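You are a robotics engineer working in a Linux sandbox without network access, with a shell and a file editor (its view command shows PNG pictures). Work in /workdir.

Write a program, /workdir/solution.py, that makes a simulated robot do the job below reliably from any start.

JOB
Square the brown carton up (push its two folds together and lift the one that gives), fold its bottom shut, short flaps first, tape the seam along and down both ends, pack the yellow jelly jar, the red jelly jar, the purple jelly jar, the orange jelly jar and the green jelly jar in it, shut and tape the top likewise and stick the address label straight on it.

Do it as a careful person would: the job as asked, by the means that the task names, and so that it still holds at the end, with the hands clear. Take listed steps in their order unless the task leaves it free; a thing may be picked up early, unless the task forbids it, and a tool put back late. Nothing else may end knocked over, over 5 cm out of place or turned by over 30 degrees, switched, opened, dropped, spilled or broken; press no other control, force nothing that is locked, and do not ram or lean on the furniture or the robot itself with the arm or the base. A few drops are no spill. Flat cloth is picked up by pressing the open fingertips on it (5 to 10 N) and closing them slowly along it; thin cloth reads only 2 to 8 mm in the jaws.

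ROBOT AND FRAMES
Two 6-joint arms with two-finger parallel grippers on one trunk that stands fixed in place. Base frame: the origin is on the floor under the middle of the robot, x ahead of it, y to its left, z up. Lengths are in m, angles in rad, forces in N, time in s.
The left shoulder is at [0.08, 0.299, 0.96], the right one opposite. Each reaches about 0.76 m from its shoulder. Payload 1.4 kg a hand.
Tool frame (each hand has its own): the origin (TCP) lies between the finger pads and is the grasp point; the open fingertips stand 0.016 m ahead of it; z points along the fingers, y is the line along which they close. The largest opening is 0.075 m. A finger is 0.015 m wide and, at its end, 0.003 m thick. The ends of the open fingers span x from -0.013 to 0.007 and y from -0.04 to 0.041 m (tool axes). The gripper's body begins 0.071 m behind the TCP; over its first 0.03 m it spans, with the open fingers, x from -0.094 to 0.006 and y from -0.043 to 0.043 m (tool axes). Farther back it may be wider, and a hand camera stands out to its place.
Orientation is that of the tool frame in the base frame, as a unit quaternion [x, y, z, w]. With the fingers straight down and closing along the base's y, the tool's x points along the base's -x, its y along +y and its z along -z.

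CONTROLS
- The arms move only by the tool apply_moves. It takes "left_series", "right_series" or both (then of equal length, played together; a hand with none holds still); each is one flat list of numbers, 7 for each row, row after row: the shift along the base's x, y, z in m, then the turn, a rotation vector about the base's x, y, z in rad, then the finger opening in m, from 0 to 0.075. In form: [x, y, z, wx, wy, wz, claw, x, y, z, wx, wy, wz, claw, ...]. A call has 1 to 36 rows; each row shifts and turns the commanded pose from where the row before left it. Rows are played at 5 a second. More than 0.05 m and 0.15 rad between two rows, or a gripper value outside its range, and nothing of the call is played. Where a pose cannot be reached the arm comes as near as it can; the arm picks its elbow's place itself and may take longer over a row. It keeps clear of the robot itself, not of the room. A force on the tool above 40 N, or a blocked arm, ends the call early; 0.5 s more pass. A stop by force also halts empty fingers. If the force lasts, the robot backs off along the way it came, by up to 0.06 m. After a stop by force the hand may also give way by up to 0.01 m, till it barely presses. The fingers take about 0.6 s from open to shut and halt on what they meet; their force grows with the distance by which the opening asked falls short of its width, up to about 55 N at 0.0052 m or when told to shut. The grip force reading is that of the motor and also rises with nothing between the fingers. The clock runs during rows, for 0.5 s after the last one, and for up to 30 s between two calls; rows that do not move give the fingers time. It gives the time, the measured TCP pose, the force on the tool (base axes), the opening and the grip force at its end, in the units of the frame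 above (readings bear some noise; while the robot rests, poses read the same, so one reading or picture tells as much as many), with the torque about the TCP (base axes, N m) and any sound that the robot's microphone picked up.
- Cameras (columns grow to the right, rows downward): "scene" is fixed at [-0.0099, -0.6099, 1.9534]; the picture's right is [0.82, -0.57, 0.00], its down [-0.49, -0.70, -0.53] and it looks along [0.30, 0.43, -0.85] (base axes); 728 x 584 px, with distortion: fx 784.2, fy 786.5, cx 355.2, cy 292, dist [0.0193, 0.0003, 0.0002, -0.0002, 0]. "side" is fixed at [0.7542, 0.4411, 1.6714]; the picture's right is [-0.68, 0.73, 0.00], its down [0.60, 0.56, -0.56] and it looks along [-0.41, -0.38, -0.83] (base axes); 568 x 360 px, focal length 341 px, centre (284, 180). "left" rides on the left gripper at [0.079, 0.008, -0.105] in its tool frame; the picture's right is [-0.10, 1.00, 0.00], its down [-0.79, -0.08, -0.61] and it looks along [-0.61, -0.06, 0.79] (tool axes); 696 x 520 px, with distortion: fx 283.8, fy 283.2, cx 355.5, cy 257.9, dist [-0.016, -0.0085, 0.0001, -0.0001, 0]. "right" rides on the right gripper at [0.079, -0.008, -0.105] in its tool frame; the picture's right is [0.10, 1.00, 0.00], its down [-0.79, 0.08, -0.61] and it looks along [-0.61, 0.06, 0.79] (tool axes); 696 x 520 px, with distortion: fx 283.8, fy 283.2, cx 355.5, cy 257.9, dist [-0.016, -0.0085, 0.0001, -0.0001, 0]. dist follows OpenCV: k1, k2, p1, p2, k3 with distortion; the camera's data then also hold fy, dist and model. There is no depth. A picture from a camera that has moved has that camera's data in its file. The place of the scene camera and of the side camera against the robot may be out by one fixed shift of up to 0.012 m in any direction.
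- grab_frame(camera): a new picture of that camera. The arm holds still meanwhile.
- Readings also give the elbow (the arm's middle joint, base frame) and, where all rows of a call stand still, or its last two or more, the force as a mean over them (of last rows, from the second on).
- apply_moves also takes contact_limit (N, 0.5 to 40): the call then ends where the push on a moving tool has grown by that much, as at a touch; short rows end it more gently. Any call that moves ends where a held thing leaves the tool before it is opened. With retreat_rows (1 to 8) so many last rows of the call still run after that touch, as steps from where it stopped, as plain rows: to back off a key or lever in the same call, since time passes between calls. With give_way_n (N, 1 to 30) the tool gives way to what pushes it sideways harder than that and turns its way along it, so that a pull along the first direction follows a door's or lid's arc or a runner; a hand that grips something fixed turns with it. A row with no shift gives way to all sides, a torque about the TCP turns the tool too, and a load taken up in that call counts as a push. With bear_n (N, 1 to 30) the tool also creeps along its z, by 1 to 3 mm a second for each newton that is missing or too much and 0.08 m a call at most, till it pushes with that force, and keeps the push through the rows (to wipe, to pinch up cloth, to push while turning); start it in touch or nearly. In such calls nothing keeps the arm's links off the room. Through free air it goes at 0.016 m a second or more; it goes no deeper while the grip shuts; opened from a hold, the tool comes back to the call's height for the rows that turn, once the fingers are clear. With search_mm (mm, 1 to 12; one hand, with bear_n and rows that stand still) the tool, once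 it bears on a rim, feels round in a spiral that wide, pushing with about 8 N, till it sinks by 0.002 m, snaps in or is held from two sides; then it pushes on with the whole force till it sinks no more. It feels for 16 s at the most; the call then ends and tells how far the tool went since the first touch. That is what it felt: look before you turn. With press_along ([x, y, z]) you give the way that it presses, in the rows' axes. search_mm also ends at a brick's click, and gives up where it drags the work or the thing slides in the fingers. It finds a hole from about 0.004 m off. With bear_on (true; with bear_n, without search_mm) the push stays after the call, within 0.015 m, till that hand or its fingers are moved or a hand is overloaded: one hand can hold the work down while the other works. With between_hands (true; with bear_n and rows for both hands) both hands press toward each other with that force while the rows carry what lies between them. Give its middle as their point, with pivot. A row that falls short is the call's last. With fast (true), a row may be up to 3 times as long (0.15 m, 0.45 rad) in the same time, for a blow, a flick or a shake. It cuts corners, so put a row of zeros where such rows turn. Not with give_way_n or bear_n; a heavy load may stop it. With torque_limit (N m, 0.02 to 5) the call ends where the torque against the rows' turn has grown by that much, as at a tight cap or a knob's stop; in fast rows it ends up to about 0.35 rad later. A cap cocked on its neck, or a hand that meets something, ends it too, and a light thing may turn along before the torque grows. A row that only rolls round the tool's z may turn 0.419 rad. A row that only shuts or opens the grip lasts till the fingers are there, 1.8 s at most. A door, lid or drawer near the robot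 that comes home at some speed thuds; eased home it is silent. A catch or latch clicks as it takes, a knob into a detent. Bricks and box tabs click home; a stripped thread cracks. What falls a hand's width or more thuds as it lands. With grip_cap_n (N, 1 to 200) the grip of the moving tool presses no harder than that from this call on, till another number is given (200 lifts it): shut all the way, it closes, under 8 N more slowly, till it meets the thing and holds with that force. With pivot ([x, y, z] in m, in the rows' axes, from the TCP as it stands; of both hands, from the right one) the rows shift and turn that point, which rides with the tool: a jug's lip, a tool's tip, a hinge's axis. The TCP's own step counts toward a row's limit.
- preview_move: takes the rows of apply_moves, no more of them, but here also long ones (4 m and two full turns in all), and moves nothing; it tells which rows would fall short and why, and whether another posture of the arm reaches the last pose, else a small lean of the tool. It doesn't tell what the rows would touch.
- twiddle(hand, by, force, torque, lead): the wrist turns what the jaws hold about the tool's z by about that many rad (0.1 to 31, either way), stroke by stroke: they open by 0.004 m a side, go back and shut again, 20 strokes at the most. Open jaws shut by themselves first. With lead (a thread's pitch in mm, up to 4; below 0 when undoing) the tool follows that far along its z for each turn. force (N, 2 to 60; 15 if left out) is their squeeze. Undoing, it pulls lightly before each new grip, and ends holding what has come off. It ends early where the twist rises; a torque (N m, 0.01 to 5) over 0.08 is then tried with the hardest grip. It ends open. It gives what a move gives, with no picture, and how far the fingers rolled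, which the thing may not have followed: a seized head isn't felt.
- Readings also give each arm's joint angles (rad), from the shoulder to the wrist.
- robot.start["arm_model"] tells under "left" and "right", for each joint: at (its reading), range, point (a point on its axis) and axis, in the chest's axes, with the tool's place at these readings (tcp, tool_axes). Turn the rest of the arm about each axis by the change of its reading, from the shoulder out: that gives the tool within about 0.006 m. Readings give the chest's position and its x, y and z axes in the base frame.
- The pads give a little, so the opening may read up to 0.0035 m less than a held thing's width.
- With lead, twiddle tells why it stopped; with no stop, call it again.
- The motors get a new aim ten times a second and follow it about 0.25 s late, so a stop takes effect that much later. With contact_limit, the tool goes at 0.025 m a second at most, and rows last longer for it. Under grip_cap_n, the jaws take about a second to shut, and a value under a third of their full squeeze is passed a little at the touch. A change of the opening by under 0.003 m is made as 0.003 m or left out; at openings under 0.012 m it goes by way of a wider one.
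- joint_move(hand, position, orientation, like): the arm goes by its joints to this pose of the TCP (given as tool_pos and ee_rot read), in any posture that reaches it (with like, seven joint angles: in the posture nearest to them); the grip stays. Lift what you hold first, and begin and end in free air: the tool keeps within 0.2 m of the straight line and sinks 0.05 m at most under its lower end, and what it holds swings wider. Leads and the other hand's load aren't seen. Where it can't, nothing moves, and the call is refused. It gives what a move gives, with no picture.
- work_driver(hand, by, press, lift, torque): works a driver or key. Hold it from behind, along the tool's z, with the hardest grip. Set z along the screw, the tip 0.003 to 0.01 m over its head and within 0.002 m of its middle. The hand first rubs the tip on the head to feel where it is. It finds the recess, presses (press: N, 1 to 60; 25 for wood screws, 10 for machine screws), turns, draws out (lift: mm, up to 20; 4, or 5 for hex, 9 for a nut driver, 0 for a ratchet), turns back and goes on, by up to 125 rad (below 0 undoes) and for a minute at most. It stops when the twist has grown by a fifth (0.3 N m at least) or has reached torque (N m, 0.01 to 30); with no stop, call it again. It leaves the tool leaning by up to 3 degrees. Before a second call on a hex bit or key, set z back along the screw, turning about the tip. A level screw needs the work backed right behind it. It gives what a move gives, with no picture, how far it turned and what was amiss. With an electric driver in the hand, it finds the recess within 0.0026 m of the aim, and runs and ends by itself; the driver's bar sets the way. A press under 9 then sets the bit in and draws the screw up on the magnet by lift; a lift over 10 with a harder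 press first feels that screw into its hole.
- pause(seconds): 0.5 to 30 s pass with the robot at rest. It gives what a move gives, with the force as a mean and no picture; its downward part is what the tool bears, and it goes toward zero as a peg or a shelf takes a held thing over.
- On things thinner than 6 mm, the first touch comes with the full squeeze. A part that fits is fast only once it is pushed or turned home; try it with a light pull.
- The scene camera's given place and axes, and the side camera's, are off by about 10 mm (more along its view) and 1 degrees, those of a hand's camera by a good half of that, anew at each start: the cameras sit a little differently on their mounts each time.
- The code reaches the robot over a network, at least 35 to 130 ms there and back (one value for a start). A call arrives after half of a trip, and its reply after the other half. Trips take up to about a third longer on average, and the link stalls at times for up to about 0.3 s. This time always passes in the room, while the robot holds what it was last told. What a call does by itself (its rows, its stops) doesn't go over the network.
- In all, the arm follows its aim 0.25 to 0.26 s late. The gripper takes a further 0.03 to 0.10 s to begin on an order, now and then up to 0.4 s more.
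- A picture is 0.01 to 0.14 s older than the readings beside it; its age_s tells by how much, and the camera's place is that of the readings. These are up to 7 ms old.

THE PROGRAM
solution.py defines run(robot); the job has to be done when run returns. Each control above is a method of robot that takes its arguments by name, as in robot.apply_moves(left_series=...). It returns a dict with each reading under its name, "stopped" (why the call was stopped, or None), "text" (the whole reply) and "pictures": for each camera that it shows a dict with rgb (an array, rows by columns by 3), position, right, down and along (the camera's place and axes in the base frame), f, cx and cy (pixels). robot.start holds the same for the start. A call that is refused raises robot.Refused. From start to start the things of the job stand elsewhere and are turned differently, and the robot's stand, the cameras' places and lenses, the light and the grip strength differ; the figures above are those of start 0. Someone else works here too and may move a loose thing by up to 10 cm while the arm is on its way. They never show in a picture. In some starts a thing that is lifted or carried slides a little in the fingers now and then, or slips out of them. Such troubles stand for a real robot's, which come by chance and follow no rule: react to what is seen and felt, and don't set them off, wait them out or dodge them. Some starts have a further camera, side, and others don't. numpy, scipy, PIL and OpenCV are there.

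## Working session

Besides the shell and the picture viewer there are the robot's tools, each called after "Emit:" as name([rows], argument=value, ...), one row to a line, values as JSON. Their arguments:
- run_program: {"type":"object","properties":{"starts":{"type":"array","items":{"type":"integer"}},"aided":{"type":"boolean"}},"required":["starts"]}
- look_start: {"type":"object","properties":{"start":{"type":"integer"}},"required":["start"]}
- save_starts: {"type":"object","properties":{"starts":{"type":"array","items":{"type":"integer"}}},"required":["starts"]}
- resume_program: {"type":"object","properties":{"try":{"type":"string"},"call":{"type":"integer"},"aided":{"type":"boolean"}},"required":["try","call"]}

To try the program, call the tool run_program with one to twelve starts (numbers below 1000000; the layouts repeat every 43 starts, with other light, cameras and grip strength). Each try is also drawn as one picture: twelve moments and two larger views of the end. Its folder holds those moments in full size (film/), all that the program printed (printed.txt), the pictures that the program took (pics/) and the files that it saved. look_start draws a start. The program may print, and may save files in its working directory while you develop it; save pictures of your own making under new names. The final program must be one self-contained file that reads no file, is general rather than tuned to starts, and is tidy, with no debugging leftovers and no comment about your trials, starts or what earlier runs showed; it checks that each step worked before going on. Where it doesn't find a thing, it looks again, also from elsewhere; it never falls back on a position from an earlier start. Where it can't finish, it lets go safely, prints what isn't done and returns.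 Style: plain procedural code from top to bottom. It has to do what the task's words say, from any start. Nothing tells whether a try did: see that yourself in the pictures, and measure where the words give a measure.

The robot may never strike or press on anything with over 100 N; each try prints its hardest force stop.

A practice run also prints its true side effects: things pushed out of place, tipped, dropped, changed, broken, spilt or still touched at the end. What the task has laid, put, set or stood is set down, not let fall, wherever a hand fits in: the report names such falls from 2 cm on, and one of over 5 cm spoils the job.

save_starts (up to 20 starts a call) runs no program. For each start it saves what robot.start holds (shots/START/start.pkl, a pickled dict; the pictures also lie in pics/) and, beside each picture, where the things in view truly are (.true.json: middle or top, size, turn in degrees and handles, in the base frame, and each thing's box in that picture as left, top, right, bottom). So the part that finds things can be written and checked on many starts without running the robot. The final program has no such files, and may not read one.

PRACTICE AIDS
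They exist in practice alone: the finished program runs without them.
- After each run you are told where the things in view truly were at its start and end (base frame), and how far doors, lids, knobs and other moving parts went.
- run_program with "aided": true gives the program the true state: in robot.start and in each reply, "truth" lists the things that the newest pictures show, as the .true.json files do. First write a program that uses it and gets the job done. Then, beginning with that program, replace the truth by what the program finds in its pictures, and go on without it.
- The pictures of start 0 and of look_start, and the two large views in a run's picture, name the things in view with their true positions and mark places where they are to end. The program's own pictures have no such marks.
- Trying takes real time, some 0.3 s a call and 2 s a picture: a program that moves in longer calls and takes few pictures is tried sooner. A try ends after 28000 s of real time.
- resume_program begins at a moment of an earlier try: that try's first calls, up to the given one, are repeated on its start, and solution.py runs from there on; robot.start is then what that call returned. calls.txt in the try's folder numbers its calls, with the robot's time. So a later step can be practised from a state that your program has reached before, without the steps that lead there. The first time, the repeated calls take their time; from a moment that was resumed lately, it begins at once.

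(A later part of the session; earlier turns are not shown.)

```bash
cd /workdir && cat src/d_carton.py src/g_plan.py src/h_look.py src/j_close.py
```

```text
# ---------------------------------------------------------------- the carton's shape
# Its frame: u along the seam, w across it, z out of the opening that is worked on, origin in that opening's middle.
# Flaps, in this order: at -u, +u (the short ones), -w, +w (the long ones); they stand at 0 and lie shut at 90 degrees.

HALF_LENGTH, HALF_WIDTH, WALL, FLAP, CARD = 0.11, 0.075, 0.101, 0.076, 0.0035
CLUTTER, BACK = 0.075, 0.7
LYING, STANDING = 90, 0


def carton(x, y, table, yaw, skew, flaps, stance, under):
    """The carton at rest on the table, with its walls and flaps as boxes."""
    across = vec(np.cos(rad(skew)), np.sin(rad(skew)), 0)
    aslant = vec(across[1], -across[0], 0)
    parts = []
    for k, (to, along, half, out) in enumerate([(-HALF_LENGTH * EX, across, HALF_WIDTH, -aslant), (HALF_LENGTH * EX, across, HALF_WIDTH, aslant),
                                                (-HALF_WIDTH * across, EX, HALF_LENGTH, -EY), (HALF_WIDTH * across, EX, HALF_LENGTH, EY)]):
        sunk = CARD * (k < 2)
        parts.append((to + out * CARD / 2 - EZ * WALL / 2, (along, EZ, out), (half, WALL / 2 - sunk)))
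        for up, a, hinge in ((EZ, rad(flaps[k]), 0), (-EZ, rad(under), WALL)):
            lies, face = up * np.cos(a) - out * np.sin(a), out * np.cos(a) + up * np.sin(a)
            parts.append((to - EZ * hinge - up * sunk + face * CARD / 2 + lies * FLAP / 2, (along, lies, face), (half - 0.003, FLAP / 2)))
    axes = rot_z(rad(yaw)) @ rot_x(rad(stance))
    height = CARD + (HALF_WIDTH * across[1] if stance == LYING else WALL + (FLAP - CARD) * (under < 45))
    middle = vec(x, y, table + height)
    boxes = [(middle + axes @ m, axes @ np.array(A).T, vec(*half, CARD / 2)) for m, A, half in parts]
    return SimpleNamespace(middle=middle, axes=axes, table=table, yaw=yaw, skew=skew, flaps=np.array(flaps, float),
                           stance=stance, under=under, boxes=boxes)


def body(box):
    return box.middle - box.axes[:, 2] * WALL / 2


def carton_boxes():
    return S.box.boxes if S.box else []


# ---------------------------------------------------------------- choosing poses

def frame(middle, axes):
    return SimpleNamespace(middle=middle, axes=axes)


def on(base, tip, R, claw=0.0, push=(0, 0, 0)):
    """A waypoint in a frame such as the carton's: the fingertips' place, the hand's axes, its opening and its push."""
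    R = base.axes @ R
    return base.middle + base.axes @ tip - R @ TIP, R, claw, np.r_[base.axes @ push, 0, 0, 0]


def tip_in(base, hand):
    p, R = where(hand)
    return (p + R @ TIP - base.middle) @ base.axes


def backed(waypoint, by):
    p, R, claw, _ = waypoint
    return p - by * R[:, 2], R, claw, NO_PUSH


def thing_boxes(*but):
    return [box for name, known in S.things.items() if name not in but for box in known.boxes]


def edge_balls(*cartons):
    edges = np.vstack([box_edges(box.boxes)[0] for box in cartons])
    return np.c_[edges, np.zeros(len(edges))]


def room_for(group):
    """The least gap between these balls and the things on the table."""
    near = [box for box in thing_boxes() if cdist([box[0]], group[:, :3]).min() < np.linalg.norm(box[2]) + 0.05]
    return gaps(group, near).min()


def spare(hand, waypoints, boxes=(), others=balls(), back=0.0):
    """How well the arm fits at these poses, and on the way in from that far back: 1 is amply, below 0 not at all."""
    least = min(min(reserve(hand, *w[:2]) for w in waypoints) / 0.12, 1)
    if least < 0:
        return least - 10
    group = np.array([pose_balls(hand, w) for w in [*waypoints, backed(waypoints[0], back)]])
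    room = gaps(group, [*boxes, *ROBOT_BOXES, slab(S.table - 0.005), slab(S.table + 0.3, BACK + 0.03)], others)
    return min(least, (room / np.minimum(0.4 * group[..., 3], 0.01)).min())


def choose(options, worth, enough=0.8):
    """The first option that is good enough, or else the best one, with its worth."""
    best = (None, -np.inf)
    for option in options:
        value = worth(option)
        if value > best[1]:
            best = (option, value)
        if value >= enough:
            break
    return best


# ---------------------------------------------------------------- looking

CAMERAS, USUAL_TABLE, LEAST_TABLE = (LEFT, RIGHT, SCENE), 0.735, {LEFT: 0.41, RIGHT: 0.55}


def rest_pose(hand):
    """Out of the way, with the camera on the working place."""
    return vec(0.28, 0.28 * SIDE[hand], S.table + 0.27), pointing(-45 * SIDE[hand], 22)


def rest(*hands):
    for hand in hands:
        travel(hand, pose(hand, *rest_pose(hand), 0.0 if S.grip[hand] else WIDE))


def look_around():
    """Pictures from many sides, taken with the hands that hold nothing."""
    views = []
    for hand in (h for h in HANDS if not busy(h)):
        for entry in SURVEY[1:7]:
            if spare(hand, [survey_pose(hand, *entry)], carton_boxes(), other_arm(hand)) >= 1:
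                with suppress(Trouble):
                    travel(hand, survey_pose(hand, *entry))
                    views.append(look(hand))
        rest(hand)
    return views + [look(SCENE)]


def survey():
    S.table = USUAL_TABLE
    views = calibrate()
    for _ in range(2):
        S.box = S.box or find_flat_carton(views, S.table, 0.01)
        S.table = S.box.table if S.box else S.table
        for name in (GUN, LABEL, "green", "purple", "red", "yellow", "orange"):
            found = S.things.get(name) or find_thing(views, name)
            if found:
                S.things[name] = found
        missing = [name for name in (GUN, LABEL, *JARS) if name not in S.things] + ["carton"] * (not S.box)
        if not missing:
            break
        views += [v for v in look_around() if v["hand"] in HANDS]
    else:
        raise Trouble("not found: " + ", ".join(missing))
    S.reach = {h: max(LEAST_TABLE[h], *(SIDE[h] * S.things[name].p[1] for name in JARS)) for h in HANDS}
    rest(*HANDS)
    place_scene_camera(look(SCENE))


def other_stances(box):
    """How the carton may have come to rest instead, as long as it is empty."""
    if box.skew < 25 or any(S.packed.values()):
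        return []
    taped = box.under > 45 or S.tape_holds
    shapes = [(0, LYING, 90 * taped), (0, STANDING, 90 * taped)] + [(90, STANDING, 0)] * taped
    return [carton(*(body(box) - rot_z(rad(box.yaw))[:, 1] * WALL / 2 * (stance == LYING))[:2], box.table, box.yaw, box.skew, [flaps] * 4, stance, under)
            for flaps, stance, under in shapes if (stance, under) != (box.stance, box.under)]


def see_carton(place=0.008, yaw=3, skew=0, flaps=0, cameras=CAMERAS):
    """Brings what is known of the carton up to date; tells how far it is from where it was thought to be."""
    expect(table=S.table)
    S.views = [look(c) for c in cameras]
    box, score = follow_carton(S.views, S.box, place, yaw, skew, flaps)
    if score < 0.42:
        S.views = [look(c) for c in CAMERAS]
        box, score = max((follow_carton(S.views, guess, 0.05, 15, 2 * skew, 2 * np.asarray(flaps)) for guess in [S.box, *other_stances(S.box)]),
                         key=lambda fit: fit[1])
    if score < 0.42:
        raise Trouble("the carton is not to be seen")
    old, S.box = S.box, box
    return np.linalg.norm(box.middle - old.middle) + 0.1 * abs(rad(box.yaw - old.yaw))


def expect(**changes):
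    """Notes what a step should have done to the carton."""
    box = S.box
    S.box = carton(**{**dict(x=box.middle[0], y=box.middle[1], table=box.table, yaw=box.yaw, skew=box.skew, flaps=box.flaps,
                             stance=box.stance, under=box.under), **changes})


# ---------------------------------------------------------------- folding the flaps shut

LEFT_FLAP, RIGHT_FLAP, NEAR_FLAP, FAR_FLAP = range(4)
CREASE_MOMENT, FLAP_REST = (0.31, 0.31, 0.46, 0.46), 50
ACROSS_FLAT, ACROSS_WIDE = pointing(90, 33, 90), pointing(90, 25)
NEAR_TOUCH = 0.06, 0.0, pointing(75, 35, 90)
NEAR_CORNER, STRADDLE, ROOF_FORCE, WEDGED = 0.036, -0.028, 16, 87.5


def at(u, w, z, R, claw=0.0, push=(0, 0, 0)):
    return on(S.box, (u, w, z), R, claw, push)


def on_flap(flap, angle, r, along, R, claw=0.0, press=0.0, off=0.0):
    """Fingertips on the outside of a flap that stands at this angle, r from its crease; of open jaws, the outer one."""
    out, a, R = (-EX, EX, -EY, EY)[flap], rad(angle), R(angle) if callable(R) else R
    crease = out * HALF_LENGTH - CARD * EZ + along * EY if flap < NEAR_FLAP else out * HALF_WIDTH + along * EX
    face, lies = out * np.cos(a) + EZ * np.sin(a), EZ * np.cos(a) - out * np.sin(a)
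    inward = -R[:, 1] * np.sign(R[:, 1] @ out) * claw / 2
    return at(*crease + r * lies + (0.005 + off) * face + inward, R, claw, -press * face)


def endwise(angle):
    """The right hand's axes on its flap: flatter than the flap's normal, so that the soft wrist gives way toward the flap's edge."""
    return pointing(188, np.interp(angle, (15, 100), (82, 55)))


def set_flap(flap, angle):
    expect(flaps=np.where(np.arange(4) == flap, angle, S.box.flaps))


def braced(hand, path):
    """The hand's path, and one on which the other hand stays and takes up its level push."""
    p, R, claw, push = S.aim[OTHER[hand]]
    if not busy(OTHER[hand]):
        return {hand: path}
    against = [np.r_[w[3][:2], 0, np.cross(w[0] - p, w[3][:3]) * EZ * holds_flap(OTHER[hand])] for w in path]
    return {hand: path, OTHER[hand]: [(p, R, claw, push * (0, 0, 1, 1, 1, 0) - a) for a in against]}


def fold(hand, flap, *touch, end=90, hold=0, halfway=None):
    """The fingertips follow a flap round its crease; they may then press it down to hold the carton."""
    start = S.box.flaps[flap]
    moment, ramp = (CREASE_MOMENT[flap], 15) if start < 10 else (0.85 * CREASE_MOMENT[flap], 35)
    move(hand, on_flap(flap, start, *touch, off=0.012), on_flap(flap, start, *touch, off=-0.002), speed=0.06)
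    way = [on_flap(flap, a, *touch, press=moment / touch[0] * np.clip((a - start) / ramp, 0, 1)) for a in np.linspace(start, end, 9)[1:]]
    for k in (0, 2, 4, 6):
        if halfway and k == 4:
            halfway()
        move_both(braced(hand, way[k:k + 2]), speed=0.04)
        if np.linalg.norm(where(hand)[0] - S.aim[hand][0]) > 0.035:
            raise Trouble("a flap did not fold")
    if hold:
        push_with(hand, -hold * EZ)
        settle(hand, within=0.004, most=4)
    note("fold", flap, tip_in(S.box, hand) * 1000, tsum())
    set_flap(flap, end)
    if hold and not -0.006 < tip_in(S.box, hand)[2] < 0.014:
        raise Trouble("a long flap does not lie level under the fingers")


def unfold(hand, flap, *touch):
    """Lets the flap spring up, and stops clear of it."""
    S.trim[hand] = np.zeros(6)
    move(hand, on_flap(flap, FLAP_REST, *touch, off=0.015), speed=0.06)
    set_flap(flap, FLAP_REST)


def square_up():
    """While the right hand holds the far wall, the left one pushes the left flap round till the corners are square."""
    def pusher(skew, off, press):
        a = rad(skew)
        out = vec(-np.sin(a), np.cos(a), 0)
        return on(squared, vec(-HALF_LENGTH - NEAR_CORNER * np.cos(a), HALF_WIDTH - NEAR_CORNER * np.sin(a), 0.058) + off * out, ACROSS_FLAT, 0.0, -press * out)

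    skew = S.box.skew
    squared = frame(S.box.middle + S.box.axes @ (HALF_WIDTH * vec(np.cos(rad(skew)), np.sin(rad(skew)) - 1, 0)), S.box.axes)
    travel(LEFT, pusher(skew, 0.04, 0))
    move(LEFT, pusher(skew, 0.006, 0), pusher((skew + 85) / 2, 0.006, 2), pusher(85, 0.006, 2), speed=0.05)
    expect(x=squared.middle[0], y=squared.middle[1], skew=90)


def pinch_flap(hand, flap, u, r, R, outward=0):
    """Takes a long flap between the jaws, r from its crease, and holds it as it stands or some degrees farther out."""
    def grip(angle, claw):
        side, skew = (1 if flap == FAR_FLAP else -1), rad(S.box.skew)
        crease, bent = vec(u + side * HALF_WIDTH * np.cos(skew), side * (HALF_WIDTH * np.sin(skew) + CARD / 2), 0), rot_x(side * rad(angle))
        return at(*crease + bent @ (r * EZ + R @ TIP), bent @ R, claw)

    for _ in range(3):
        angle = S.box.flaps[flap] - outward
        travel(hand, backed(grip(angle, 0.04), 0.05))
        move(hand, grip(angle, 0.04), speed=0.08)
        settle(hand, within=0.003)
        close(hand)
        if holds_flap(hand):
            return
        let_go_of_flap(hand)
        see_carton(0.01, 4, 3, 6)
    raise Trouble("a flap was missed")


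def let_go_of_flap(hand):
    ease(hand)
    move(hand, *[pose(hand, claw=0.02)] * 3)
    shift(hand, -0.07 * S.aim[hand][1][:, 2], speed=0.08)


def hold_far_flap(to_bend):
    """To be bent, the flap is taken by its right end, so flat that the hand rolls past the near flap."""
    by_end = (0.088, 0.052, pointing(180, 70)) if S.box.under < 45 else (0.094, 0.05, pointing(180, 68))
    if not holds_flap(RIGHT):
        pinch_flap(RIGHT, FAR_FLAP, *(by_end if to_bend else (0.025, FLAP - 0.017, pointing(180, 40))))


def draw_into_place():
    """If the standing carton is off the working place, the right hand draws it there by the far flap."""
    bent = S.box.flaps[FAR_FLAP] > 20
    for _ in range(2):
        goal, yaw = working_place(S.box.skew)
        if np.linalg.norm((goal - S.box.middle)[:2]) < 0.014 and abs(yaw - S.box.yaw) < 4.5:
            break
        note("draw")
        hold_far_flap(bent)
        (p, R), Q = where(RIGHT), rot_z(rad(yaw - S.box.yaw))
        move(RIGHT, pose(RIGHT, goal + Q @ (p - S.box.middle * (1, 1, 0)), Q @ R), speed=0.04)
        settle(RIGHT, within=0.003, most=4)
        expect(x=goal[0], y=goal[1], yaw=yaw)
        if bent:
            let_go_of_flap(RIGHT)
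        see_carton(0.008, 3, 2, 4)


def bend_left_flap():
    """The right hand holds the far flap meanwhile."""
    fold(LEFT, LEFT_FLAP, 0.06, HALF_WIDTH - NEAR_CORNER, ACROSS_FLAT, end=100)
    unfold(LEFT, LEFT_FLAP, 0.055, 0.02, ACROSS_FLAT)
    shift(LEFT, 0.05 * EZ)
    see_carton(0.008, 3, 2, (8, 3, 3, 3))


def hold_near_flap():
    pinch_flap(LEFT, NEAR_FLAP, -0.05, 0.066, pointing(90, 4, -90), 5)


def change_holding_hand():
    hold_near_flap()
    let_go_of_flap(RIGHT)
    see_carton(0.005, 2, 2, (5, 3, 3, 3))


def fold_right_flap():
    """The left hand holds the near flap meanwhile. The flap wedges the corners square; the right hand ends keeping it level."""
    touch = 0.062, NEAR_CORNER - HALF_WIDTH, endwise
    travel(RIGHT, on_flap(RIGHT_FLAP, S.box.flaps[RIGHT_FLAP], *touch, off=0.025))
    fold(RIGHT, RIGHT_FLAP, *touch, end=100)
    middle = S.box.middle + S.box.axes[:, 0] * HALF_WIDTH * (np.cos(rad(WEDGED)) - np.cos(rad(S.box.skew)))
    expect(x=middle[0], y=middle[1], skew=WEDGED)
    touch = 0.04, 0.005, pointing(188, 68)
    unfold(RIGHT, RIGHT_FLAP, *touch)
    fold(RIGHT, RIGHT_FLAP, *touch, end=88)
    push_with(RIGHT, -5.5 * EZ)
    settle(RIGHT, within=0.002, most=3, in_depth=True)
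    note("kept", tip_in(S.box, RIGHT) * 1000, force(RIGHT), terr(S.box), tsum())


def straddle_short_flaps():
    """The left hand folds its flap and slides on till it has one short flap under each finger."""
    let_go_of_flap(LEFT)
    touch = 0.058, STRADDLE, rot_y(-rad(10)) @ ACROSS_WIDE, WIDE
    travel(LEFT, on_flap(LEFT_FLAP, FLAP_REST, *touch, off=0.025))
    see_carton(0.005, 2, 1, (6, 4, 2, 2))
    fold(LEFT, LEFT_FLAP, *touch, end=92)
    move_both(braced(LEFT, [at(-0.002, STRADDLE, 0.005, touch[2], WIDE, (1, 0, -3.2))]), speed=0.02)
    settle(LEFT, within=0.002, most=2)
    note("slid", tip_in(S.box, LEFT) * 1000, tip_in(S.box, RIGHT) * 1000, terr(S.box), tsum())
    move_both(braced(LEFT, [at(0, STRADDLE, -0.005, ACROSS_WIDE, WIDE, (0, 0, -4.5))]), speed=0.02)
    settle(LEFT, within=0.002, most=2)
    ease(RIGHT)
    move(RIGHT, at(0.11, 0, 0.02, pointing(188, 68)), at(0.15, 0.02, 0.06, pointing(180, 68), 0.04), speed=0.07)
    expect(flaps=[98, 98, *S.box.flaps[2:]])
    see_carton(0.005, 2, 0, 2)


def press_short_flaps():
    """They lie under the bent far flap already; the left hand comes down on them from above."""
    travel(LEFT, at(0, STRADDLE - 0.02, 0.06, ACROSS_WIDE, WIDE))
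    move(LEFT, at(0, STRADDLE, 0.01, ACROSS_WIDE, WIDE), at(0, STRADDLE, -0.005, ACROSS_WIDE, WIDE, (0, 0, -4.5)), speed=0.04)
    expect(flaps=[98, 98, *S.box.flaps[2:]])


def turn_far_flap(angle):
    """The right hand, which grips the far flap, bends it about its crease."""
    (p, R), crease, u = where(RIGHT), S.box.middle + HALF_WIDTH * S.box.axes[:, 1], S.box.axes[:, 0]
    push, by = S.aim[RIGHT][3] * (1, 1, 0, 0, 0, 1) + np.r_[-2 * EZ, 0.35 * u], angle - S.box.flaps[FAR_FLAP]
    for a in np.linspace(0, rad(by), 2 + int(abs(by) / 22))[1:]:
        move(RIGHT, (crease + turn(u * a) @ (p - crease), turn(u * a) @ R, 0.0, push), speed=0.04)
        if not holds_flap(RIGHT) or np.linalg.norm(miss(RIGHT)[:3]) > 0.018:
            raise Trouble("the far flap is jammed")
    set_flap(FAR_FLAP, angle)


def fold_near_flap(halfway=None):
    travel(LEFT, on_flap(NEAR_FLAP, S.box.flaps[NEAR_FLAP], *NEAR_TOUCH, off=0.025))
    fold(LEFT, NEAR_FLAP, *NEAR_TOUCH, hold=15, halfway=halfway)


def bend_long_flaps():
    """The far flap keeps the short ones down till the near one is over them, and then makes way for it."""
    hold_far_flap(True)
    turn_far_flap(56)
    ease(LEFT)
    move(LEFT, *[at(0, STRADDLE - w, z, ACROSS_WIDE, WIDE) for w, z in ((0, 0.01), (0.02, 0.05), (0.04, 0.1))], speed=0.06)
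    fold_near_flap(lambda: turn_far_flap(42))
    let_go_of_flap(RIGHT)
    expect(flaps=[90, 90, 90, 27])
    see_carton(0.005, 2, 0, (0, 0, 3, 6))


def shut_far_flap():
    touch = 0.058, 0.07, pointing(205, 50)
    travel(RIGHT, on_flap(FAR_FLAP, S.box.flaps[FAR_FLAP], *touch, off=0.025))
    fold(RIGHT, FAR_FLAP, *touch, hold=14)


def shut_near_flap():
    """The left hand ends holding both long flaps down near the left end, and the right one lets go."""
    touch = 0.056, -0.065, pointing(90, 8, -90), 0.036
    travel(LEFT, on_flap(NEAR_FLAP, S.box.flaps[NEAR_FLAP], *touch, off=0.025))
    see_carton(0.005, 2, 0, (0, 0, 6, 3))
    fold(LEFT, NEAR_FLAP, *touch, hold=ROOF_FORCE)
    if busy(RIGHT):
        ease(RIGHT)
        shift(RIGHT, S.box.axes @ (0.04, 0.02, 0.06), speed=0.06)
    see_carton(0.005, 2)
```

```bash
cd /workdir && cat src/k_carry.py src/m_turn.py src/o_label.py src/p_job.py
```

```text
# ---------------------------------------------------------------- carrying things

GUN_NOSE = balls((-0.035, 0.02, 0, 0.028), (0, 0, 0.015, 0.013), (0, 0, -0.015, 0.013), (-0.005, 0.045, 0, 0.026))
GUN_BALLS = np.vstack([GUN_NOSE, balls(*[(x, 0.0335, 0, 0.017) for x in (-0.275, -0.25, -0.225, -0.2, -0.175)]),
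                       np.c_[circle(ROLL, 0.028, 6)[0], [0.028] * 6]])
BODIES = {GUN: (GUN_BALLS, 3.7, vec(-0.114, 0.044, 0)), LABEL: (balls(), 0.0, 0 * EZ),
          **{name: (balls((0, 0, 0.024, 0.025), (0, 0, 0.042, 0.025)), 1.2, 0.03 * EZ) for name in JARS}}


def hold(hand, name, p, R):
    """Notes how a thing lies in the hand."""
    place, axes = where(hand)
    S.grip[hand] = grip = SimpleNamespace(name=name, p=(p - place) @ axes, R=axes.T @ R)
    shape, weight, middle = BODIES[name]
    S.held[hand], S.load[hand] = placed(shape, grip.p, grip.R), (weight, grip.p + grip.R @ middle)
    S.things.pop(name, None)


def unhold(hand):
    S.grip[hand], S.held[hand], S.load[hand] = None, balls(), NO_LOAD


def held_pose(hand):
    p, R = where(hand)
    return p + R @ S.grip[hand].p, R @ S.grip[hand].R


def bring(hand, p, R, push=0 * EZ):
    """The waypoint that puts the held thing at this pose, where it pushes with its origin."""
    axes = R @ S.grip[hand].R.T
    place = p - axes @ S.grip[hand].p
    return place, axes, S.aim[hand][2], np.r_[push, np.cross(p - place - axes @ TIP, push)]


def seek(name):
    found = find_thing(look_around(), name)
    if not found:
        raise Trouble(f"the {name} is not to be seen")
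    S.things[name] = found


def see_thing(name, hand):
    """Looks at a thing from close by; tells if it is where it was thought to be."""
    old = S.things.pop(name)
    found = find_thing([look(hand), look(SCENE)], name, old)
    if not found:
        seek(name)
        return False
    S.things[name] = found
    note("thing", name, herr(name, found.p, found.R))
    return np.linalg.norm(found.p - old.p) + 0.15 * np.linalg.norm(rotvec(found.R @ old.R.T)) < 0.015


def approach(hand, name, grip_on, back):
    """Brings the open hand before a thing, which may have been moved meanwhile, and gives the pose for gripping it."""
    if name not in S.things:
        seek(name)
    for _ in range(4):
        travel(hand, backed(grip_on(S.things[name]), back))
        if see_thing(name, hand):
            S.taken_from[name], goal = S.things[name], grip_on(S.things[name])
            if np.linalg.norm(rotvec(goal[1] @ S.aim[hand][1].T)) > 0.25:
                travel(hand, backed(goal, back))
            return goal
    raise Trouble(f"the {name} does not keep its place")


def close(hand):
    move(hand, *[pose(hand, claw=0.0)] * 3)


def set_down(hand, p, R, claw):
    """Lowers the held thing till it stands, and opens the hand."""
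    move(hand, bring(hand, p + 0.012 * EZ, R), speed=0.08)
    settle(hand, within=0.002, most=4)
    move(hand, bring(hand, p - 0.002 * EZ, R), speed=0.03)
    note("down", miss(hand)[:3] * 1000, force(hand), herr(S.grip[hand].name, *held_pose(hand)))
    S.things[S.grip[hand].name] = thing(S.grip[hand].name, p, R)
    unhold(hand)
    move(hand, *[S.aim[hand]] * 2, *[pose(hand, claw=claw)] * 3)


# ---------------------------------------------------------------- turning the carton over

SQUEEZE, BALANCE = 7, -0.011


def squeezing(centre, axes, gap=0.0, press=0.0):
    """Both hands' fingertips on the end walls of a carton that is placed like this; the left ones are apart, so that it turns with them."""
    waypoints = {}
    for hand, lean, spin, claw in ((LEFT, 80, 0, 0.036), (RIGHT, 76, 270, 0.0)):
        out, along = END[hand] * EX, vec(0, np.sin(rad(lean)), -np.cos(rad(lean)))
        R = tool_axes(along * np.cos(rad(40)) - out * np.sin(rad(40)), -out) @ rot_z(rad(spin))
        waypoints[hand] = on(frame(centre, axes), out * (HALF_LENGTH + CARD + 0.003 + gap) + BALANCE * EZ, R, claw, -press * out)
    return waypoints


def tip_over():
    """Takes the carton between both hands and lays it down with its open end toward the robot."""
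    def tipped(pitch, x, y, height, yaw, gap=0.0, press=SQUEEZE):
        return squeezing(vec(x, y, S.table + height), rot_z(rad(yaw)) @ rot_x(-rad(pitch)), gap, press)

    for hand, goal in squeezing(body(S.box) + 0.03 * EZ, S.box.axes, 0.04).items():
        travel(hand, goal)
    see_carton(0.005, 2)
    centre, axes, yaw = body(S.box), S.box.axes, S.box.yaw
    together(squeezing(centre, axes, 0.02), speed=0.1)
    settle(*HANDS)
    together(squeezing(centre, axes), *[squeezing(centre, axes, 0, SQUEEZE)] * 2, speed=0.04)
    x, y = 0.435, choose((0, -0.015, -0.03), lambda side: min(
        spare(h, [w], thing_boxes()) for h, w in tipped(90, 0.435, side, 0.078, -90, 0.02).items()), 0.3)[0]
    together(tipped(0, *centre[:2], 0.18, yaw), tipped(22, 0.44, 0.02, 0.2, (yaw - 100) / 2), tipped(45, 0.44, y / 2, 0.2, -100),
             tipped(68, 0.43, y, 0.19, -92), tipped(90, x, y, 0.15, -90), tipped(90, x, y, 0.078, -90), speed=0.06)
    together(*[tipped(90, x, y, z, -90, gap, 0) for z, gap in ((0.078, 0), (0.078, 0.02), (0.16, 0.04))], speed=0.05)
    S.box = carton(x - WALL / 2, y, S.table, -90, 90, [0] * 4, LYING, 90)
    rest(*HANDS)
    see_carton(0.012, 6)


# ---------------------------------------------------------------- the label

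LABEL_YAW, LABEL_LANE, FAR_END, FREE_LENGTH = -166, -0.027, -0.057, 0.1


def turn_for_label():
    """Pushes the near wall by its left end, so that the carton turns till the left hand can lay the label along it."""
    see_carton(0.005, 2)
    for _ in range(3):
        pivot = S.box.middle + 0.085 * S.box.axes[:, 0]
        if S.box.yaw > LABEL_YAW + 9:
            push_carton(vec(-0.085, -HALF_WIDTH - CARD, -0.03), EY, pivot + rot_z(rad(LABEL_YAW - S.box.yaw)) @ (S.box.middle - pivot), LABEL_YAW)


def whiteness(views, p, R):
    """How much of the label's shape looks white there."""
    return colour_layer(views, p + patch(-0.045, 0.045, -0.03, 0.03)[None] @ R.T, "white").mean()


def label_grip(label):
    """Open jaws over and under the end that stands out from the feeder."""
    def at_tilt(tilt):
        return on(frame(label.p, label.R), (0.014 - LABEL_HALF[0], 0, 0), pointing(0, tilt, -90), 0.03)

    return at_tilt(choose((62, 56, 68, 50), lambda tilt: spare(LEFT, [at_tilt(tilt)], back=0.08))[0])


def take_label():
    goal = approach(LEFT, LABEL, label_grip, 0.08)
    label = S.things[LABEL]
    move(LEFT, (goal[0] - 0.03 * label.R[:, 0], *goal[1:]), speed=0.06)
    settle(LEFT)
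    move(LEFT, goal, speed=0.04)
    settle(LEFT)
    close(LEFT)
    move(LEFT, *[pose(LEFT, goal[0] + label.R @ by) for by in ((-0.01, 0, 0.015), (-0.03, 0, 0.055), (-0.05, 0, 0.115))], speed=0.035)
    travel(LEFT, laying(34, 0.05))
    if whiteness([look(camera) for camera in CAMERAS], label.p, label.R) > 0.35:
        raise Trouble("the label stayed on the feeder")
    hold(LEFT, LABEL, *where(LEFT))
    S.things["feeder"] = label


def laying(slope, up=0.0):
    """The left hand, which holds the label at this slope with its far end on the carton."""
    a = rad(slope)
    return at(FAR_END + FREE_LENGTH * np.cos(a), LABEL_LANE, 0.004 + up + FREE_LENGTH * np.sin(a), pointing(180, 68, -90))


def lay_label():
    """The left hand lays the label down from its far end; the right one holds it there while the left draws off, then wipes it on."""
    def wiper(along, up=0.0, press=0):
        return at(FAR_END + along, LABEL_LANE, 0.006 + up, R, 0.0, (0, 0, -press))

    see_carton(0.004, 1)
    travel(LEFT, laying(34, 0.03), speed=0.1)
    settle(LEFT)
    move(LEFT, *[laying(slope) for slope in (34, 25, 15, 6)], speed=0.04)
    settle(LEFT)
    R, _ = choose([pointing(h, t, r) for t in (35, 25, 45) for h in (230, 215, 245) for r in (0, 90, -90)],
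                  lambda R: spare(RIGHT, [at(FAR_END + s, LABEL_LANE, z, R) for s, z in ((0.02, 0.04), (0.05, 0.006))], (), other_arm(RIGHT)))
    note("wiper", _, [(t.get("centre"), t.get("yaw"), t.get("tilt")) for t in truth(LABEL)])
    travel(RIGHT, wiper(0.015, 0.04))
    settle(RIGHT)
    move(RIGHT, wiper(0.015), wiper(0.015, 0, 6), wiper(0.05, 0, 6), wiper(0.05, 0, 11), speed=0.04)
    unhold(LEFT)
    move(LEFT, *[pose(LEFT, claw=0.012)] * 3)
    back, place = S.box.axes[:, 0], S.aim[LEFT][0]
    move(LEFT, pose(LEFT, place + 0.035 * back), pose(LEFT, place + 0.04 * back + 0.04 * EZ), speed=0.03)
    rest(LEFT)
    move(RIGHT, wiper(0.05, 0, 5), wiper(0.108, 0, 5), wiper(0.108), wiper(0.108, 0.05), speed=0.04)
    rest(RIGHT)
    view = look_from(LEFT, -0.02, -0.02, 0.08, pointing(120, 25))
    see_carton(0.005, 2)
    note("label", truth(LABEL), [t.get("yaw") for t in truth("brown carton")])
    if whiteness([view], S.box.middle + S.box.axes @ (0, LABEL_LANE, CARD), S.box.axes) < 0.4:
        raise Trouble("the label is not on the carton")


# ---------------------------------------------------------------- after a trouble

def back_off(hand):
    """Takes the hand off the work; it lets go of all but a thing that it carries."""
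    if S.grip[hand] and not (holds_gun(hand) or holds_jar(hand) or S.grip[hand].name == LABEL):
        S.things[S.grip[hand].name] = S.taken_from[S.grip[hand].name]
        unhold(hand)
    ease(hand)
    if not S.grip[hand] and holds(hand, -1, 1):
        move(hand, *[pose(hand, claw=opening(hand) + 0.015)] * 3)
    p, R = where(hand)
    inside = S.box and S.box.stance == STANDING and (abs(tip_in(S.box, hand)[:2]) < (HALF_LENGTH, HALF_WIDTH)).all()
    if inside or S.grip[hand]:
        shift(hand, max(0.08, S.box.middle[2] + 0.13 - p[2]) * EZ, speed=0.08)
    else:
        shift(hand, 0.06 * unit(EZ - 2 * R[:, 2]), speed=0.08)


def put_back(hand):
    if S.grip[hand].name == GUN:
        put_gun_back()
    elif S.grip[hand].name in JARS:
        stand_jar(hand, S.taken_from[S.grip[hand].name].p)


def withdraw():
    """Empties the hands and takes them out of the way, as far as that can be done."""
    for hand in HANDS:
        with suppress(Trouble):
            back_off(hand)
    for hand in sorted(HANDS, key=lambda h: bool(S.grip[h])):
        with suppress(Trouble):
            if S.grip[hand]:
                put_back(hand)
            rest(hand)


def see_carton_anew():
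    """Folded flaps that no tape holds have sprung up part of the way, but a bent far flap keeps the short ones down."""
    loose = S.box.stance == STANDING and not S.tape_holds
    sprung = loose and S.box.flaps.max() > 15
    if sprung:
        expect(flaps=[50, 50, 25, 25])
    see_carton(0.015, 6, 8 * (S.box.skew > 10), loose * vec(20, 20, 16, 16))
    if sprung:
        short, spread = (86, 0) if S.box.flaps[FAR_FLAP] > 15 else (30, 14)
        expect(flaps=[short, short, *S.box.flaps[2:]])
        see_carton(0.005, 2, 2, (spread, spread, 4, 4))


def persist(step, *arguments):
    """Does a step; after a trouble it takes the hands away, looks at the carton again and tries anew."""
    for attempt in range(5):
        try:
            if attempt and S.box:
                see_carton_anew()
            return step(*arguments)
        except (Trouble, ValueError) as trouble:
            print(f"{step.__name__.replace('_', ' ')}: {trouble}")
            withdraw()
    raise Trouble("a step failed again and again")


# ---------------------------------------------------------------- the job

def square_carton():
    if S.box.skew < 25:
        clear_the_way()
        open_up()
    if S.box.stance == LYING:
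        stand_up()


def fold_short_flaps():
    hold_far_flap(False)
    if S.box.skew < 80:
        square_up()
    else:
        travel(LEFT, on_flap(LEFT_FLAP, S.box.flaps[LEFT_FLAP], 0.06, HALF_WIDTH - NEAR_CORNER, ACROSS_FLAT, off=0.03))
        see_carton(0.005, 2)
    bend_left_flap()
    draw_into_place()
    change_holding_hand()
    fold_right_flap()
    straddle_short_flaps()


def fold_shut():
    """Goes on from wherever the flaps stand."""
    if not S.tape_holds:
        draw_into_place()
        if S.box.flaps[FAR_FLAP] < 15:
            fold_short_flaps()
        elif S.box.flaps[NEAR_FLAP] < 15:
            press_short_flaps()
        if S.box.flaps[NEAR_FLAP] < 35:
            bend_long_flaps()
        else:
            fold_near_flap()
        shut_far_flap()
        unfold(LEFT, NEAR_FLAP, *NEAR_TOUCH)
    shut_near_flap()


def shut_and_tape():
    if RIGHT in S.untaped:
        put_gun_back()
        fold_shut()
        tape_right_half()
        S.untaped.remove(RIGHT)
        lift_off(LEFT)
        rest(LEFT)
    if LEFT in S.untaped:
        tape_left_half()
        S.untaped.remove(LEFT)
        rest(RIGHT)
    put_gun_back()
    rest(RIGHT)
    expect(flaps=[90] * 4)
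    see_carton(0.005, 2, 2)
    S.untaped = {hand for hand in HANDS if tape_missing(hand)}
    if S.untaped:
        raise Trouble("the tape does not cover the seam")


def turn_over():
    if S.box.under < 45:
        tip_over()
    if S.box.stance == LYING:
        stand_up()
        let_go_of_flap(RIGHT)
    if S.box.under < 45:
        raise Trouble("the carton is still upside down")
    S.untaped, S.tape_holds = set(HANDS), False
    expect(flaps=[0] * 4, skew=90)
    rest(RIGHT)


def stick_label():
    if not S.grip[LEFT]:
        turn_for_label()
        take_label()
    lay_label()


STEPS = [("finding the things", survey), ("squaring the carton up", square_carton), ("shutting and taping the bottom", shut_and_tape),
         ("turning the carton over", turn_over), *[(f"packing the {name} jar", pack_jar, name) for name in JARS],
         ("shutting and taping the top", shut_and_tape), ("sticking the label on", stick_label)]


def run(robot):
    begin(robot)
    for done, (title, *step) in enumerate(STEPS):
        note("STEP", done, title)
        try:
            persist(*step)
        except Trouble:
            print("Not done: " + ", ".join(title for title, *_ in STEPS[done:]))
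            return
    print("The carton is packed, taped and labelled.")
```

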